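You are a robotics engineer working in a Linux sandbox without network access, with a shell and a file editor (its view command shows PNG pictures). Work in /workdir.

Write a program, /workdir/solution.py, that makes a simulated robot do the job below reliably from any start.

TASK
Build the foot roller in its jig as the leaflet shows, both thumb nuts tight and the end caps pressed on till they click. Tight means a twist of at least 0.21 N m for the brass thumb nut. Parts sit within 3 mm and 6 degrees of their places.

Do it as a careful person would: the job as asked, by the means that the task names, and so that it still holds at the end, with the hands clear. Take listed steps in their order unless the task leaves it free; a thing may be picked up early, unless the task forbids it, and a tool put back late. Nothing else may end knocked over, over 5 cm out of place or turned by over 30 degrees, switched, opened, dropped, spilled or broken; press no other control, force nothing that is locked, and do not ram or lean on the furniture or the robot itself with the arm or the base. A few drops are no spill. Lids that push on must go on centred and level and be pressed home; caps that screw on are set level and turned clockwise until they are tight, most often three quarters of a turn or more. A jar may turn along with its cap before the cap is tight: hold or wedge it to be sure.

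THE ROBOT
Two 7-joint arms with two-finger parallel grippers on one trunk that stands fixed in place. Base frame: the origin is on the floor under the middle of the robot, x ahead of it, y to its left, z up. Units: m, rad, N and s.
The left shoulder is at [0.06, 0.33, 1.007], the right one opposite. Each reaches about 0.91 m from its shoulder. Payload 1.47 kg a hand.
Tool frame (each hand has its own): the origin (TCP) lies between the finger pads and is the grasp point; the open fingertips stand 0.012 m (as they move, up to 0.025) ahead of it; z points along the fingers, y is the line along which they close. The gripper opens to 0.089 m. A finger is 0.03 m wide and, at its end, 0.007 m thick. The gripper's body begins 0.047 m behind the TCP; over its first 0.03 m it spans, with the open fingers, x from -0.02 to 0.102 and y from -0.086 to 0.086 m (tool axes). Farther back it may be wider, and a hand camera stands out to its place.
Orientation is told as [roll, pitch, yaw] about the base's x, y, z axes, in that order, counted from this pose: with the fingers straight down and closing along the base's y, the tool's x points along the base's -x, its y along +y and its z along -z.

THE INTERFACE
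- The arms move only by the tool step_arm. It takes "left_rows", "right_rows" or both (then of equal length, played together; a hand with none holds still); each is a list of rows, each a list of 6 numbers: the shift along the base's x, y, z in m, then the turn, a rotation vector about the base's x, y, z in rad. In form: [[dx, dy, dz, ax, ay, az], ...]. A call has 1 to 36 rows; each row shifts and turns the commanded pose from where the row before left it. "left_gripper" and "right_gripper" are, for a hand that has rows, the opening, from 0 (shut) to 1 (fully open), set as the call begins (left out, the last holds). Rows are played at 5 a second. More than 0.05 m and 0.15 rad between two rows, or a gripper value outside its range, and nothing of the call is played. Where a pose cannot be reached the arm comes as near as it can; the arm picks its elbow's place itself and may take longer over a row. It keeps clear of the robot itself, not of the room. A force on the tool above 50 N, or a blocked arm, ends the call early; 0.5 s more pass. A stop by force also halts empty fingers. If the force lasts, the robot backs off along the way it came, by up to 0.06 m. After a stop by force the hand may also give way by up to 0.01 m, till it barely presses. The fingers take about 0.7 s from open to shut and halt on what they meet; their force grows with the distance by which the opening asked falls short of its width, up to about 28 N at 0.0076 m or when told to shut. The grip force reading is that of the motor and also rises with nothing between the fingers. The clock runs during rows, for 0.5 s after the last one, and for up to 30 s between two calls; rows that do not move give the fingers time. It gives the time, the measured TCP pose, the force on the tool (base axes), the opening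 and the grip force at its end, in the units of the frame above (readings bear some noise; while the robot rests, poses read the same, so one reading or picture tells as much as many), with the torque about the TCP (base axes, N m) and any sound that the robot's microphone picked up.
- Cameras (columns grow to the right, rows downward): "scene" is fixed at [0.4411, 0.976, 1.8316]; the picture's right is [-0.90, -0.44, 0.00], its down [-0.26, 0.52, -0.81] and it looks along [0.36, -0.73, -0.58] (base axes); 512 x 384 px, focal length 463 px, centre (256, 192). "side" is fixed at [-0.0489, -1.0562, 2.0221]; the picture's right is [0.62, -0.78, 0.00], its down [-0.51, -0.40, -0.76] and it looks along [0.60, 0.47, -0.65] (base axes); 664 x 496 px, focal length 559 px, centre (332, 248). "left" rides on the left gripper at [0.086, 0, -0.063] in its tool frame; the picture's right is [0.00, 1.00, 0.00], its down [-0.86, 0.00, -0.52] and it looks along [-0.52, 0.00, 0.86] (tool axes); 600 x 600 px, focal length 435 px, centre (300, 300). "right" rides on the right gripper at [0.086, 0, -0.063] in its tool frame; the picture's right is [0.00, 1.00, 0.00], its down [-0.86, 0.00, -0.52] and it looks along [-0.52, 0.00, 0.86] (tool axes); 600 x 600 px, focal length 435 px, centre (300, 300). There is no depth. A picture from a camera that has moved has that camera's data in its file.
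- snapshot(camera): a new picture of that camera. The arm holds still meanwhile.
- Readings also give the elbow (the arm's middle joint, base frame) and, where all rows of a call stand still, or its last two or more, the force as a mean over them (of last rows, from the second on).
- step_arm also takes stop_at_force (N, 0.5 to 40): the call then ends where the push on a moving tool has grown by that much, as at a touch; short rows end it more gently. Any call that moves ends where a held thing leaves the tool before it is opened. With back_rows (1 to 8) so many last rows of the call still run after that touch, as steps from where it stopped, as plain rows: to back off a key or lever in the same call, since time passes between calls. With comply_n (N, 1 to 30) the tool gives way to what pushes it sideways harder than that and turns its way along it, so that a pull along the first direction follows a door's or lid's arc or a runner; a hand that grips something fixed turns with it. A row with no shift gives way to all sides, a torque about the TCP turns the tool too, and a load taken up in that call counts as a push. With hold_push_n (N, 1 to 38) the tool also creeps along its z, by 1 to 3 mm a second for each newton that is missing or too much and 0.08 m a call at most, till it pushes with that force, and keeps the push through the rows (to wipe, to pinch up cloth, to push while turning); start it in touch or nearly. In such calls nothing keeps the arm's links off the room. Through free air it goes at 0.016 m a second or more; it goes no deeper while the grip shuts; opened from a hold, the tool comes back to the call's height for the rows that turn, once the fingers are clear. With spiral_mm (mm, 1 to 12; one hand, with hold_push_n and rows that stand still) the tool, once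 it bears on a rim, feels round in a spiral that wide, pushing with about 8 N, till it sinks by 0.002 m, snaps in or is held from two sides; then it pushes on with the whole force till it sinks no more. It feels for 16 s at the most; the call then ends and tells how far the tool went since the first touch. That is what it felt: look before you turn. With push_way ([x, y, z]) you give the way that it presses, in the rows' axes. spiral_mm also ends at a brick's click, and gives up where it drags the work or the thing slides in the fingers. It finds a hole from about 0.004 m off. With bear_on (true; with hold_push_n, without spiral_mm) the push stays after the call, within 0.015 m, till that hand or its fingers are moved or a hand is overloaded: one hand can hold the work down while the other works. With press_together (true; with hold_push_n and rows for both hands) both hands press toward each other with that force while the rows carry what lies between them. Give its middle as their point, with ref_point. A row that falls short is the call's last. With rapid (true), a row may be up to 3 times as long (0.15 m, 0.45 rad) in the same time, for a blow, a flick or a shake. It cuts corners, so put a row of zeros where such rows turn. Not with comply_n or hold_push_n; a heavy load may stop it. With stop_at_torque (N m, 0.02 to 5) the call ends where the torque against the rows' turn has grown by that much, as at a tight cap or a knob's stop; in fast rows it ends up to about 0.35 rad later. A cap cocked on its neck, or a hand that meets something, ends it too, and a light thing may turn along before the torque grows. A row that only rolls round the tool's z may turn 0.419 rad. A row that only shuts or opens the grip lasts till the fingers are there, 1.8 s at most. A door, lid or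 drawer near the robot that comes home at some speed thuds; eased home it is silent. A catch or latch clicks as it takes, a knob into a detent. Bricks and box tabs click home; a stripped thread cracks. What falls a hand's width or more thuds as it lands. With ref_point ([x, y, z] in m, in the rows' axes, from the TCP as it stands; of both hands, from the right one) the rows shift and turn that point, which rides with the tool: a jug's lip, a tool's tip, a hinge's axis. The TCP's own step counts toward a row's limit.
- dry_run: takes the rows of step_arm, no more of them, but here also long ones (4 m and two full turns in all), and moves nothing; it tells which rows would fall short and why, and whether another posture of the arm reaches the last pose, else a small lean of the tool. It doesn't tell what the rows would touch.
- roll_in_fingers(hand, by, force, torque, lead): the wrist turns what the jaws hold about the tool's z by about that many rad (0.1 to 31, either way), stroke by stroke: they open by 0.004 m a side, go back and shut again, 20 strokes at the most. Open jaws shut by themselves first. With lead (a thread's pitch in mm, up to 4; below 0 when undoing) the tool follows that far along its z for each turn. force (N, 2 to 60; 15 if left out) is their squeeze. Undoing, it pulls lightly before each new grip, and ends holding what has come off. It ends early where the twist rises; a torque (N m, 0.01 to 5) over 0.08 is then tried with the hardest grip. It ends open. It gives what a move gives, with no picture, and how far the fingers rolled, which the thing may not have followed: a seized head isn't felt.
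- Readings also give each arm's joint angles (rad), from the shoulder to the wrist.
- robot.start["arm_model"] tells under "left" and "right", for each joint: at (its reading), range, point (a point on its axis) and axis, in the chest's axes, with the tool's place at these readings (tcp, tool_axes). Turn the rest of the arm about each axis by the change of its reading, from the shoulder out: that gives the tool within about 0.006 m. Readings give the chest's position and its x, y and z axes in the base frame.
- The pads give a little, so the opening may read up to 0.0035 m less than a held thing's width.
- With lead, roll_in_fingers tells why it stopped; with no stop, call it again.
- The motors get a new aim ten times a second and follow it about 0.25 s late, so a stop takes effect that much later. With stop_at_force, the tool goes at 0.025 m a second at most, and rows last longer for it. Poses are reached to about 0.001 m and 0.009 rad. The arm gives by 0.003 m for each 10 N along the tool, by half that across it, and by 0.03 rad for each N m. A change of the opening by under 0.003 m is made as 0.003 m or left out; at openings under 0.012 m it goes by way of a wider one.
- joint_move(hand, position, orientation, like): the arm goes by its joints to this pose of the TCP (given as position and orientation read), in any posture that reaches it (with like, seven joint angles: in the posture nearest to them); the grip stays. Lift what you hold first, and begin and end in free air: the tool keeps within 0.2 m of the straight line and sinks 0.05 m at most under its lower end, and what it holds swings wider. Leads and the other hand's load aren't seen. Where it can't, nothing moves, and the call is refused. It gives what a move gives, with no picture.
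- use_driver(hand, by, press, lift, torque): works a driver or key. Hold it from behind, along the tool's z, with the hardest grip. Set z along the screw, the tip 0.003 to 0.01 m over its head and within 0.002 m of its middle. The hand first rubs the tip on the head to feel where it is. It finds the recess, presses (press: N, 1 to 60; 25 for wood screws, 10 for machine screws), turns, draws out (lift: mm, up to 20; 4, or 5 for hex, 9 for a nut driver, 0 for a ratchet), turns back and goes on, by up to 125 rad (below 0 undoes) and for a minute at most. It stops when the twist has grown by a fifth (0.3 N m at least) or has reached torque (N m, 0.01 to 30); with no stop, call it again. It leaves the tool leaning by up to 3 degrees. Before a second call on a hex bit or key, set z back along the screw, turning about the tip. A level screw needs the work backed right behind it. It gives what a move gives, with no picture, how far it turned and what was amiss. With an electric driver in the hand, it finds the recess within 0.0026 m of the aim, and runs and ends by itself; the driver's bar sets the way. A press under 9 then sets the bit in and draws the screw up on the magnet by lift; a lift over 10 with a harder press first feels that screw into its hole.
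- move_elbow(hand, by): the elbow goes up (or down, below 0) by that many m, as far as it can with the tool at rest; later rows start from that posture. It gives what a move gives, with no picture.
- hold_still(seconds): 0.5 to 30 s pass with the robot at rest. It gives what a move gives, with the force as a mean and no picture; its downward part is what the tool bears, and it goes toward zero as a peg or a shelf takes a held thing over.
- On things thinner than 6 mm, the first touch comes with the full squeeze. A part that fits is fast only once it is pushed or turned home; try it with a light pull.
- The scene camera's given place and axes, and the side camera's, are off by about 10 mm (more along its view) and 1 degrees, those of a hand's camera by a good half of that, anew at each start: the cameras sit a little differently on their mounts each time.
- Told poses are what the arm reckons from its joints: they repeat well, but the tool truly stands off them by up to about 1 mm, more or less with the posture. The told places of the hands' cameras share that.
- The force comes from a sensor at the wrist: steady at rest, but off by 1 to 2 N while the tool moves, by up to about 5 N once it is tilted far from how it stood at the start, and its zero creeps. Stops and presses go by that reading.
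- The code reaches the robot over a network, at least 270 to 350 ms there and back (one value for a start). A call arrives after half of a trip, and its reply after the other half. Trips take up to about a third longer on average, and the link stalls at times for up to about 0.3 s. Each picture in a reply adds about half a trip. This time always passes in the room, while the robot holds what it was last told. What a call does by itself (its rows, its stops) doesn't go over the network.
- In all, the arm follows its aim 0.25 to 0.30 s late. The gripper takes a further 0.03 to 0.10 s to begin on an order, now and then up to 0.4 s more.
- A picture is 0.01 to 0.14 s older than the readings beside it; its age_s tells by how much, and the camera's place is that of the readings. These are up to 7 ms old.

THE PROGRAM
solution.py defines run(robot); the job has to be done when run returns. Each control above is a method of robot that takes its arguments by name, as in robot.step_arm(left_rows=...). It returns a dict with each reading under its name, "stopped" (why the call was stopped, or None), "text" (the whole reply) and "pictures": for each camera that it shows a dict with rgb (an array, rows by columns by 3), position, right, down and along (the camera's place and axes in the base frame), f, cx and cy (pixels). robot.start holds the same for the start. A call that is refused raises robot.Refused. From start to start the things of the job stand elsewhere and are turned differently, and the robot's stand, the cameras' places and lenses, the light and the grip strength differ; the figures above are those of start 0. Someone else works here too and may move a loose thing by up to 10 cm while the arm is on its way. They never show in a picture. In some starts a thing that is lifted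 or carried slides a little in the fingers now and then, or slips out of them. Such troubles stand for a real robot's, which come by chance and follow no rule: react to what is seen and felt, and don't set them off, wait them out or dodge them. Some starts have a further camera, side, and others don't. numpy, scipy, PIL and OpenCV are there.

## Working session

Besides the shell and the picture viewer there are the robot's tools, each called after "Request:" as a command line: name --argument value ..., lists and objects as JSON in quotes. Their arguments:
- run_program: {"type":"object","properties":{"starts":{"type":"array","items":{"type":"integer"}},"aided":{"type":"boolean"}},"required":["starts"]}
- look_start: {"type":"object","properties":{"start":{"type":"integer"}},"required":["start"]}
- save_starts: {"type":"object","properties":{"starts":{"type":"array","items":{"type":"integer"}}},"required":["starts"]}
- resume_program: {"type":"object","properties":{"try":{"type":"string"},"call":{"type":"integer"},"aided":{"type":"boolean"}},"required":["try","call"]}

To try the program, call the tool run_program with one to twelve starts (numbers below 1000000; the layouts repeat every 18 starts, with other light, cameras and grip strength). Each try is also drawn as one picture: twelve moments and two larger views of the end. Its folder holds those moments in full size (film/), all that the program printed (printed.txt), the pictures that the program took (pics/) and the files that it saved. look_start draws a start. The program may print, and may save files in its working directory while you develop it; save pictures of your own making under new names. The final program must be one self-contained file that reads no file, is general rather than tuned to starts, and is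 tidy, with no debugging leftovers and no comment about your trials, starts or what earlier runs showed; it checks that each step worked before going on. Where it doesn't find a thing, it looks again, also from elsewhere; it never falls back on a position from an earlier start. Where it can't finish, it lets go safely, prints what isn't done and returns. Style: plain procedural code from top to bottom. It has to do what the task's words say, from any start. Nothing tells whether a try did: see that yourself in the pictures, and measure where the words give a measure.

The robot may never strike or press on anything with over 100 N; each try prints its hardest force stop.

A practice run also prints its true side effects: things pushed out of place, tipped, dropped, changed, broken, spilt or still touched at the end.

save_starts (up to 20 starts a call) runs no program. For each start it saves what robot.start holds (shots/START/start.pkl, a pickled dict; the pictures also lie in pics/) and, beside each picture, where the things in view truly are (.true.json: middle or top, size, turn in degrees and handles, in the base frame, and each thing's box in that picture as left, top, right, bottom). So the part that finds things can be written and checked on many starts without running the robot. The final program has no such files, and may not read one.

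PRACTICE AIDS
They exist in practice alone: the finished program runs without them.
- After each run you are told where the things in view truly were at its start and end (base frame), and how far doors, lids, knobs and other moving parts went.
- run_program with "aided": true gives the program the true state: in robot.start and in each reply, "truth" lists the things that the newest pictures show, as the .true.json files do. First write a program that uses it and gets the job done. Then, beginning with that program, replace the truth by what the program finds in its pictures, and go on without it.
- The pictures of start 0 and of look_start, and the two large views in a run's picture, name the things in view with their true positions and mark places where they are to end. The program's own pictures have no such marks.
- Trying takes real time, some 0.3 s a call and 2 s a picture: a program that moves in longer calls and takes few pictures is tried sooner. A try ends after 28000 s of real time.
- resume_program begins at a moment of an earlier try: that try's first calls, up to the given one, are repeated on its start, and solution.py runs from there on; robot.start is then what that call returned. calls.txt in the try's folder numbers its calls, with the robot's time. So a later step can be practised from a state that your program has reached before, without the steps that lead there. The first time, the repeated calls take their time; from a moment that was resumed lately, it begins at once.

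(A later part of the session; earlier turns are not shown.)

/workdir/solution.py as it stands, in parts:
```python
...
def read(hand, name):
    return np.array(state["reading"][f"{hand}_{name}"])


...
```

```bash
cd /workdir && cat src/b_cam.py src/c_col.py src/d_see.py src/z_dev.py tmp/build.sh tmp/t4.py tmp/rec.py; ls runs tmp
```

```text
# ---------------------------------------------------------------- hand cameras

def project(camera, focal, points):
    seen = (points - camera[:3, 3]) @ camera[:3, :3]
    return seen[..., :2] / np.maximum(seen[..., 2:], 1e-3) * focal + 299.5


def sample(image, pixels):
    return map_coordinates(image, [pixels[..., 1], pixels[..., 0]], order=1, mode="nearest")


def steps_along(image, pixels, normals, reach):
    """Offsets along each normal, and how steeply the image rises there."""
    offsets = np.arange(-reach - 3, reach + 3.1, 0.5)
    profiles = sample(image, pixels[:, None] + offsets[:, None] * normals[:, None])
    return offsets[6:-6], 2 * gaussian_filter1d(profiles, 2, axis=1, order=1)[:, 6:-6]


def peaks(offsets, scores):
    """Where each row of scores is highest, to a fraction of a step, and how high."""
    best = np.clip(scores.argmax(1), 1, len(offsets) - 2)
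    before, top, after = (scores[np.arange(len(scores)), best + k] for k in (-1, 0, 1))
    fraction = np.clip(0.5 * (before - after) / np.minimum(before - 2 * top + after, -1e-9), -1, 1)
    return offsets[best] + 0.5 * fraction, top


def finger_outline():
    """Points on the outline of the open fingers, and a step along it from each (tool frame)."""
    lines = [((0.0157, 0.0035, -0.0027), (0.0157, 0.0065, -0.0027), 8),
             ((0.0157, 0.0068, -0.004), (0.0157, 0.0068, -0.015), 16),
             ((0.0074, 0.0140, -0.023), (0.0074, 0.0140, -0.034), 16),
             ((-0.011, 0, -0.0015), (0.011, 0, -0.0015), 24),
             ((-0.0147, 0, -0.030), (-0.0147, 0, -0.007), 24)]
    points = np.vstack([np.linspace(a, b, n) for a, b, n in lines])
    points += [0, FULL_OPENING / 2, fingertip_z(FULL_OPENING)]
    steps = np.vstack([np.tile(unit(np.subtract(b, a)), (n, 1)) for a, b, n in lines]) * 1e-4
    return np.vstack([points, points * [1, -1, 1]]), np.vstack([steps, steps * [-1, 1, -1]])


def calibrate(pictures):
    """From pictures of the table past the open fingers: the camera's true mount and the table's colour."""
    colours = np.vstack([p["rgb"][::4, ::4].reshape(-1, 3) for p in pictures]).astype(float)
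    greenness = (2 * colours[:, 1] - colours[:, 0] - colours[:, 2]) / (colours.sum(1) + 150)
    low, high = np.percentile(greenness, [60, 92])
    table = np.median(colours[(greenness >= low) & (greenness <= high)], axis=0)

    grey = np.percentile([p["rgb"].mean(2) for p in pictures], 65, axis=0) / table.mean()
    grey, focal = np.minimum(grey, 0.8), pictures[0]["f"]
    points, steps = finger_outline()

    def mount(error):
        return pose(CAMERA_AT + CAMERA_AXES @ error[:3], CAMERA_AXES @ turn(error[3:6]))

    def outline(error):
        pixels = project(mount(error), focal, points)
        along = unit(project(mount(error), focal, points + steps) - pixels)
        return pixels, along[:, ::-1] * [1, -1]

    def contrast(error):
        pixels, normals = outline(error)
        return np.mean(sample(grey, pixels + 5 * normals) - sample(grey, pixels - 5 * normals))

    lateral = np.arange(-0.012, 0.0121, 0.0015)
    error = max((np.array([x, y, z, 0, 0, 0, 0]) for x in lateral for y in lateral
                 for z in np.arange(-0.024, 0.025, 0.004)), key=contrast)
    for reach in (10, 6, 3, 2, 2):
        pixels, normals = outline(error)
        offsets, strength = peaks(*steps_along(grey, pixels, normals, reach))
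        edges = pixels + offsets[:, None] * normals
        good = (strength > 0.03) & (pixels.min(1) > 6) & (pixels.max(1) < 593)

        def misfit(trial):
            apart = ((project(mount(trial), focal, points) - edges) * normals).sum(1) + trial[6]
            return np.r_[apart[good], trial[3:6] / 0.004, trial[6] / 0.5]

        error = least_squares(misfit, error, loss="soft_l1", f_scale=reach / 10, x_scale="jac").x
    return mount(error), table, np.mean(np.abs(misfit(error)) < 0.7) * good.mean()



# Shades of each material, dark to bright, as multiples of the table's colour.
PALETTE = {
    "table": [(0.45, 0.47, 0.45), (1.0, 1.0, 1.0), (1.16, 1.16, 1.17)],
    "white": [(0.85, 0.72, 0.77), (1.17, 0.99, 1.06), (1.95, 1.6, 1.78)],
    "black": [(0.03, 0.03, 0.03), (0.17, 0.14, 0.18), (0.43, 0.38, 0.45), (0.72, 0.62, 0.72)],
    "ribbed": [(0.8, 0.53, 0.34), (1.26, 0.88, 0.73), (1.51, 1.1, 0.96), (1.96, 1.44, 1.31)],
    "studded": [(0.22, 0.12, 0.03), (0.4, 0.21, 0.08), (0.54, 0.32, 0.22), (0.73, 0.48, 0.45), (1.08, 0.76, 0.74)],
    "jade": [(0.08, 0.26, 0.13), (0.4, 0.68, 0.51), (0.71, 1.03, 0.86), (1.1, 1.38, 1.26)],
    "brass": [(0.61, 0.4, 0.06), (0.77, 0.51, 0.12), (1.07, 0.73, 0.31), (1.47, 1.04, 0.66), (2.1, 1.43, 0.85)],
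}
MATERIALS = list(PALETTE)


def material_lookup(table):
    """For each colour, in steps of four grey levels, the material that it is nearest to."""
    def tone(rgb):
        logs = np.log(rgb + 15)
        return np.c_[logs[:, 0] - logs[:, 1], logs[:, 2] - logs[:, 1], 0.25 * logs[:, 1]]

    lines = [np.vstack([np.linspace(a, b, 30) for a, b in zip(line, line[1:])]) for line in PALETTE.values()]
    labels = np.repeat(np.arange(len(lines), dtype=np.uint8), [len(line) for line in lines])
    shades = tone(np.minimum(np.vstack(lines) * table, 255))
    white = labels == MATERIALS.index("white")
    distinct = white | (cKDTree(shades[white]).query(shades)[0] > 0.035)
    colours = np.indices((64, 64, 64)).reshape(3, -1).T * 4 + 1.5
    return labels[distinct][cKDTree(shades[distinct]).query(tone(colours))[1]].reshape(64, 64, 64)


def hand_boxes(opening):
    """One half (y >= 0) of the hand as boxes in the tool frame: low corners, high corners."""
    pad, tip = opening / 2, fingertip_z(opening)
    boxes = np.array([[(-0.0150, pad, tip - 0.038), (0.0160, pad + 0.007, tip)],
                      [(-0.0085, pad, tip - 0.040), (0.0085, pad + 0.014, tip - 0.018)],
                      [(-0.0130, pad - 0.006, -0.047), (0.0130, pad + 0.034, tip - 0.036)],
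                      [(-0.0200, 0, -0.080), (0.0400, 0.080, -0.047)],
                      [(0, 0, -0.120), (0.1100, 0.050, -0.047)],
                      [(-0.0450, 0, -0.300), (0.0450, 0.050, -0.075)]])
    return boxes[:, 0], boxes[:, 1]


def corners(low, high):
    """The eight corners of each box."""
    return np.where(np.indices((2, 2, 2)).reshape(3, -1).T, high[:, None], low[:, None])


def make_view(hand, picture, opening):
    """A picture with its true camera pose and each pixel's material (-1 where a finger hides it)."""
    mount, lookup = state[hand]["mount"], state[hand]["lookup"]
    told = pose(picture["position"], np.c_[picture["right"], picture["down"], picture["along"]])
    smooth = cv2.GaussianBlur(picture["rgb"], (0, 0), 0.8)
    material = lookup[tuple(np.moveaxis(smooth // 4, 2, 0))].astype(np.int8)
    for box in corners(*hand_boxes(opening))[:3]:
        for side in (1, -1):
            pixels = project(mount, picture["f"], box * [1, side, 1])
            cv2.fillConvexPoly(material, cv2.convexHull(np.round(pixels).astype(np.int32)), -1)
    contrast = np.sqrt(sum((slope ** 2).sum(2) for slope in np.gradient(smooth.astype(np.float32), axis=(0, 1))))
    return {"camera": told @ np.linalg.inv(pose(CAMERA_AT, CAMERA_AXES)) @ mount, "focal": picture["f"],
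            "material": material, "contrast": contrast, "light": np.log(smooth.mean(2) + 20)}


def made_of(material, *names):
    return np.isin(material, [MATERIALS.index(name) for name in names]).astype(np.uint8)


def disc(radius):
    return cv2.getStructuringElement(cv2.MORPH_ELLIPSE, (2 * radius + 1, 2 * radius + 1))


# ---------------------------------------------------------------- finding things on the table

def plan_view(view, z):
    """The view's materials laid out on a level plane, a millimetre to a cell (-1 where unseen)."""
    camera, focal = view["camera"], view["focal"]
    cell_to_ray = np.c_[[0, 0.001, 0], [0.001, 0, 0], np.r_[MAP_CORNER, z] - camera[:3, 3]]
    lens = np.array([[focal, 0, 299.5], [0, focal, 299.5], [0, 0, 1]])
    return cv2.warpPerspective(view["material"].astype(np.int16), lens @ camera[:3, :3].T @ cell_to_ray,
                               MAP_SHAPE[::-1], flags=cv2.INTER_NEAREST | cv2.WARP_INVERSE_MAP, borderValue=-1)


def patches(mask, least=1, most=np.inf):
    """The places (x, y) of the cells of each connected patch of a map."""
    count, labels, boxes, _ = cv2.connectedComponentsWithStats(mask.astype(np.uint8))
    return [MAP_CORNER + 0.001 * (np.argwhere(labels[top:top + rows, left:left + columns] == k) + [top, left])
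            for k, (left, top, columns, rows, area) in enumerate(boxes) if k and least <= area <= most]


def cell(places):
    """Index of the map cells at these places."""
    index = np.round((np.asarray(places)[..., :2] - MAP_CORNER) * 1000).astype(int)
    return tuple(np.moveaxis(np.clip(index, 0, np.array(MAP_SHAPE) - 1), -1, 0))


def fill(grid, places, value):
    """Sets the cells of a map within the hull of these places."""
    cv2.fillConvexPoly(grid, cv2.convexHull(np.stack(cell(places)[::-1], 1).astype(np.int32)), value)


def middle_and_extent(places):
    """A patch's middle, length, width and the heading of its length."""
    middle, (length, width), degrees = cv2.minAreaRect(places.astype(np.float32))
    return np.array(middle), max(length, width), min(length, width), np.radians(degrees + 90 * (width > length))


def find_jig(view):
    """Rough pose of the wooden base on the dark plate, or None."""
    plan = plan_view(view, BASE_Z)
    wood = cv2.morphologyEx(made_of(plan, "ribbed"), cv2.MORPH_OPEN, disc(2))
    for places in patches(cv2.morphologyEx(wood, cv2.MORPH_CLOSE, disc(6)), 6000):
        middle, length, width, heading = middle_and_extent(places)
        jig = pose(np.r_[middle, 0], turn(UP * (heading % np.pi)))
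        border = [[x, y, 0] for x in np.linspace(-0.1, 0.1, 21) for y in (-0.042, 0.042)]
        if 0.19 < length < 0.26 and width < 0.08 and made_of(plan, "black")[cell(apply(jig, border))].mean() > 0.4:
            return jig
    return None


def extend_maps(view):
    """Notes what the view shows of the table, the trays and the leaflet that stands behind the jig."""
    plan = plan_view(view, TRAY_Z)
    green = patches(cv2.erode(made_of(plan, "table"), disc(5)), 8000)
    if green:
        fill(state["table"], np.vstack(green + patches(state["table"])), 1)
    for places in patches(cv2.morphologyEx(made_of(plan, "white"), cv2.MORPH_OPEN, disc(2)), 800):
        if state["table"][cell(places)].any() and places[:, 0].max() > state["jig"][0, 3] + 0.17:
            fill(state["leaflet"], places, 1)
        elif state["table"][cell(places)].mean() > 0.5:
            fill(state["tray"], places, 1)


def jig_solids():
    """Corner points of the jig's plate, the base, the rods and each part that is built in."""
    boxes = corners(np.array([[-0.131, -0.052, TABLE_Z], [-0.12, -0.04, TABLE_Z]]),
                    np.array([[0.131, 0.052, PLATE_Z], [0.12, 0.04, BASE_Z]]))
    rods = [np.vstack([ring(radius, BASE_Z), ring(radius, top)]) + [x, 0, 0]
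            for x, tip in zip(ROD_OFFSETS, TIP_Z) for radius, top in ((0.0045, SHOULDER_Z), (0.003, tip))]
    built = [apply(seat(*entry), outer_points(entry[0])) for entry in state["built"]]
    return [apply(state["jig"], points) for points in list(boxes) + rods] + built


def seat(kind, rod, z):
    """The pose of a part on a rod (the bar: on all of them) with its middle at that height."""
    return state["jig"] @ pose([0 if kind == "bar" else ROD_OFFSETS[rod], 0, z])


def find_parts(view):
    """Loose parts in a view as (kind, rough pose), and a map of how far each place is from the unseen."""
    view = dict(view, material=view["material"].copy())
    for points in jig_solids():
        pixels = np.clip(project(view["camera"], view["focal"], points), -9999, 9999)
        cv2.fillConvexPoly(view["material"], cv2.convexHull(pixels.astype(np.int32)), -1)
    wanted = state["table"] & ~cv2.dilate(state["leaflet"], disc(5))
    found = []
    for kind, (radius, half_height) in SIZE.items():
        plan = plan_view(view, TRAY_Z + 1.15 * half_height)
        margin = cv2.distanceTransform((plan >= 0).astype(np.uint8), cv2.DIST_L2, 5) / 1000
        mask = cv2.morphologyEx(made_of(plan, *MADE_OF[kind]), cv2.MORPH_OPEN, disc(1))
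        mask = cv2.morphologyEx(mask, cv2.MORPH_CLOSE, disc(8 if kind == "bar" else 3))
        for hole in patches(1 - mask, most=300):
            mask[cell(hole)] = 1
        depth = cv2.distanceTransform(mask, cv2.DIST_L2, 5) / 1000
        ground = made_of(plan, "table", "white")
        for core in patches(depth > 0.6 * radius, 4, 9000):
            middle, length, _, heading = middle_and_extent(core)
            least, most = HALF_WIDTH_SEEN[kind]
            if ((0.16 < length < 0.22 if kind == "bar" else length < 2.2 * radius)
                    and least < depth[cell(core)].max() < most and wanted[cell(middle)]
                    and margin[cell(core)].min() > 0.6 * radius + 0.004
                    and ground[cell(middle + ring(1.5 * radius, 0)[:, :2])].mean() > 0.3
                    and all(np.linalg.norm(middle - other[:2, 3]) > 0.02 for _, other in found)):
                found.append((kind, pose(np.r_[middle, TRAY_Z + half_height], turn(UP * heading))))
    return found, margin


def update_loose_parts(view):
    """Brings the list of loose parts up to date with what a view shows."""
    found, margin = find_parts(view)
    for kind, frame in state["loose"]:
        hidden = margin[cell(apply(frame, outer_points(kind)))].min() < 0.022
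        if hidden and all(np.linalg.norm(frame[:2, 3] - other[:2, 3]) > 0.022 for _, other in found):
            found.append((kind, frame))
    state["loose"] = found


# ================================================================ dev logging
import time as _time, pickle as _pickle, traceback as _tb
np.set_printoptions(precision=4, suppress=True, linewidth=250)
_LOG = open("log.txt", "w", buffering=1)
_D = {"depth": 0, "truth": None, "npic": 0, "rec": []}
def _f(x):
    if isinstance(x, np.ndarray) and x.shape == (4, 4):
        return "P(%.4f %.4f %.4f|z %.2f %.2f %.2f|x %.2f %.2f %.2f)" % (*x[:3, 3], *x[:3, 2], *x[:3, 0])
    if isinstance(x, dict): return "{v%s}" % x.get("n", "")
    if isinstance(x, (list, tuple)): return "(" + ",".join(_f(y) for y in x[:4]) + ")"
    if isinstance(x, np.ndarray): return str(x) if x.size < 8 else "arr"
    if isinstance(x, float): return "%.4g" % x
    return str(x)
def _log(*a): print("%6.1f" % state["reading"]["time_s"], "  " * _D["depth"] + " ".join(map(str, a)), file=_LOG)
def _wrap(name, enter=True):
    f = globals()[name]
    def g(*a, **k):
        if enter: _log(">", name, *map(_f, a))
        _D["depth"] += 1; t = _time.process_time()
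        try: r = f(*a, **k)
        finally: _D["depth"] -= 1
        _log("<", name, *([] if enter else map(_f, a[:2])), "=", _f(r), *([_f(state["jig"]), "%.4f" % np.arctan2(state["jig"][1, 0], state["jig"][0, 0])] if name == "measure_rods" else []), *([] if enter else ["cpu %.1f" % (_time.process_time() - t)]))
        return r
    globals()[name] = g
for _n in "first_survey examine is_in_place pick_up lay_down inspect feel_down put_on bring build_in tighten final_twist press_cap".split(): _wrap(_n)
for _n in "measure_rods plan_move fit_loose_part fly carry".split(): _wrap(_n, False)
_cal0 = calibrate
def calibrate(p):
    r = _cal0(p); _log("calibrate", (r[0][:3, 3] - CAMERA_AT) * 1000, r[1], r[2]); return r
_m0 = measure
def measure(kind, guess, views, spread, axes=np.eye(3), reach=0.009):
    r = _m0(kind, guess, views, spread, axes, reach)
    d = (r[0][:3, 3] - guess[:3, 3]) @ axes * 1000
    if len(views) == 1: _log("measure", kind, "v%s" % views[0]["n"], "d", d.round(2), "rot", (rotation_between(guess, r[0]) @ axes).round(3), "score %.2f" % r[1], _f(r[0]))
    _D["rec"].append(("measure", kind, guess, [v["n"] for v in views], spread, axes, reach, r)); return r
_mr0 = measure_rods
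def measure_rods(view, rods, within):
    j = state["jig"]; r = _mr0(view, rods, within); _D["rec"].append(("rods", view["n"], list(rods), within, j, state["jig"], r)); return r
_tp0 = take_picture
def take_picture(hand):
    p = _tp0(hand); p["n"] = _D["npic"]; _D["npic"] += 1
    cv2.imwrite("p%03d.png" % p["n"], p["rgb"])
    _D["rec"].append(("pic", p["n"], hand, dict(p, rgb=None), float(read(hand, "width")), tool(hand), state.get("jig"), list(state["built"]), list(state["loose"]), _D["truth"]))
    if _D["truth"] and 0.01 < read(hand, "width") and read(hand, "gripper_force") > 10:
        t = min(_D["truth"], key=lambda t: np.linalg.norm(t["centre"] - tool(hand)[:3, 3]))
        _log("TRUE", t["name"], t["centre"], "tilt", t["tilt"], "in tool", apply(np.linalg.inv(tool(hand)), np.array(t["centre"])))
    return p
class _Robot:
    def __init__(s, r): s.r = r
    def __getattr__(s, n):
        f = getattr(s.r, n)
        if n in ("start", "Refused"): return f
        def g(**a):
            try: r = f(**a)
            except Exception as e:
                _log("!! REFUSED", n, e); raise
            if n == "snapshot": _D["truth"] = r.get("truth")
            if n == "dry_run" and "every row" not in r["text"]: _log("!! dry_run", r["text"][:300].replace("\n", " / "))
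            _D["call"] = (n, a); _D["ncall"] = _D.get("ncall", 0) + 1
            return r
        return g
_s0 = search
def search(kind, wanted):
    n = len(loose_parts(kind)); r = _s0(kind, wanted)
    if n < wanted: _log("< search", kind, wanted, "=", r, [_f(f)[:22] for f in loose_parts(kind)], "TRUE", [(t["name"][:4], t["centre"], t["tilt"]) for t in _D["truth"] or [] if kind in t["name"]])
    return r
_mv0 = make_view
def make_view(hand, picture, opening):
    return dict(_mv0(hand, picture, opening), n=picture["n"])
_n0 = note
def note(h, reply, target):
    r = _n0(h, reply, target); name, a = _D["call"]; s = state["reading"]
    KN = ('mean force', 'position', 'orientation', 'force', 'wrist_torque', 'width', 'gripper_force', 'joint angles', 'elbow')
    extra = [l for l in s['text'].split('\n') if not l.startswith(tuple(x + '_' + b + ':' for x in ('left', 'right') for b in KN) + ('chest', 'time_s', 'left joints', 'right joints', 'stopped'))]
    _log(". #%d %s" % (_D["ncall"], h[0]), name[:5], len(a.get(h + "_rows", [])), "g%.4f" % (a[h + "_gripper"] * .089) if h + "_gripper" in a else "", "%.4f %.4f %.4f" % tuple(tool(h)[:3, 3]), "e(%.1f %.1f %.1f)" % tuple(1000 * (tool(h) - target)[:3, 3]), "F", s[h + "_force"], "Tz", s[h + "_wrist_torque"][2], "w", s[h + "_width"], s[h + "_gripper_force"],
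         *([np.round(s[h + "_joint angles"], 1)] if name == "joint_move" else []), "STOP " + reply["stopped"].split(";")[0][8:].replace("the force on the tool changed by as much as was asked", "force") if r else "", *["|| " + e for e in extra if e])
    return r
_run0 = run
def run(robot):
    try: _run0(_Robot(robot))
    except Exception: print(_tb.format_exc()[-900:])
    print("t=%.0f pics=%d" % (state["reading"]["time_s"], _D["npic"]))
    _pickle.dump((_D["rec"], {k: v for k, v in state.items() if k in ("left", "right", "table", "tray", "leaflet")}), open("rec.pkl", "wb"))
#!/bin/bash
cd /workdir; cat src/[a-h]_*.py > solution.py; [ "$1" = dev ] && cat src/z_dev.py >> solution.py; python -m py_compile solution.py && rm -rf __pycache__ && wc -l solution.py
from rec import *
D=load_rec('015_start4')
M=[r for r in D[0] if r[0]=='measure' and len(r[3])==1]
for r in M:
    s=shot(D,r[3][0])
    if s['width']>.045: continue
    v=s['view']; kind=r[1]
    if r[5][2,2]==1:
        F,sc=measure(kind,r[2],[v],np.array([.003,.003,1e-5,1e-5,1e-5,1e-5]),reach=.006); held=np.linalg.inv(s['tool'])@F
        print(kind,'ref',(F-r[7][0])[:3,3]@s['tool'][:3,:3]*1e3,round(sc,2),end=' ')
    else:
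        E=s['tool']@held; A=s['tool'][:3,:3]
        s0=measure(kind,E,[v],np.full(6,1e-6),A,.0025)[1]; F,sc=measure(kind,E,[v],np.array([0.003, 1e-5, 0.003, 1e-5, 0.05, 1e-5]),A)
        print('still %.2f slid %.2f'%(s0,sc),(F-E)[:3,3]@A*1e3,rotation_between(E,F)@A)
        for d in ([0,0,.003],[0,0,.006],list(A[:,0]*.003)):
            E2=shifted(E,np.array(d)); s0=measure(kind,E2,[v],np.full(6,1e-6),A,.0025)[1]; F,sc=measure(kind,E2,[v],np.array([0.003, 1e-5, 0.003, 1e-5, 0.05, 1e-5]),A)
            print('      off',np.array(d),'still %.2f slid %.2f'%(s0,sc),(F-E)[:3,3]*1e3,(rotation_between(E,F)@A)[1].round(3))
from dev import *
def load_rec(run):
    R,st=pickle.load(open(f'/workdir/runs/{run}/rec.pkl','rb')); state.update(st)
    P={r[1]:r for r in R if r[0]=='pic'}
    return R,P,run
def shot(D,n):
    r=D[1][n]; p=dict(r[3])
    p['rgb']=cv2.imdecode(p['rgb'],1) if p.get('rgb') is not None else cv2.imread(f'/workdir/runs/{D[2]}/p{n:03d}.png')
    return dict(pic=p,view=make_view(r[2],p,r[4]),hand=r[2],tool=r[5],jig=r[6],built=r[7],loose=r[8],width=r[4])
runs:
003_start0
004_start0
005_start0
006_start4
007_start5
008_start5
009_start5
010_start5
011_start21
011_start26
011_start32
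012_start44
013_start18
013_start19
013_start20
013_start22
013_start23
013_start24
013_start25
013_start27
013_start28
013_start29
013_start30
013_start39
014_start31
014_start33
014_start34
014_start35
014_start50
015_start0
015_start4

tmp:
a.png
b.png
ba.py
ba2.py
bias.pkl
build.sh
cal.pkl
cal.py
col.pkl
data.py
dev.py
ed.py
fg.py
geo.py
lib0.py
m0.png
m1.png
rec.py
t2.py
t3.py
t4.py
t_b2.py
t_bias.py
t_cal.py
t_cal2.py
t_col.py
t_det.py
t_fit.py
t_lut.py
t_ly.py
t_plan.py
t_prof.py
t_rod.py
truth.py
v.py
variants.py
```

```bash
cd /workdir && tmp/build.sh dev && python - <<'E'
import ast,builtins
src=open('solution.py').read(); t=ast.parse(src)
defined=set(dir(builtins))
for n in ast.walk(t):
    if isinstance(n,(ast.FunctionDef,ast.ClassDef)): defined.add(n.name)
    if isinstance(n,ast.Name) and isinstance(n.ctx,ast.Store): defined.add(n.id)
    if isinstance(n,ast.arg): defined.add(n.arg)
    if isinstance(n,ast.alias): defined.add((n.asname or n.name).split('.')[0])
    if isinstance(n,ast.ExceptHandler) and n.name: defined.add(n.name)
used={n.id for n in ast.walk(t) if isinstance(n,ast.Name) and isinstance(n.ctx,ast.Load)}
print('undefined',used-defined)
top={x.id for n in t.body if isinstance(n,ast.Assign) for y in n.targets for x in ast.walk(y) if isinstance(x,ast.Name)}|{n.name for n in t.body if isinstance(n,ast.FunctionDef)}
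print('unused',top-used)
E
```

```text
1317 solution.py
undefined set()
unused set()
```

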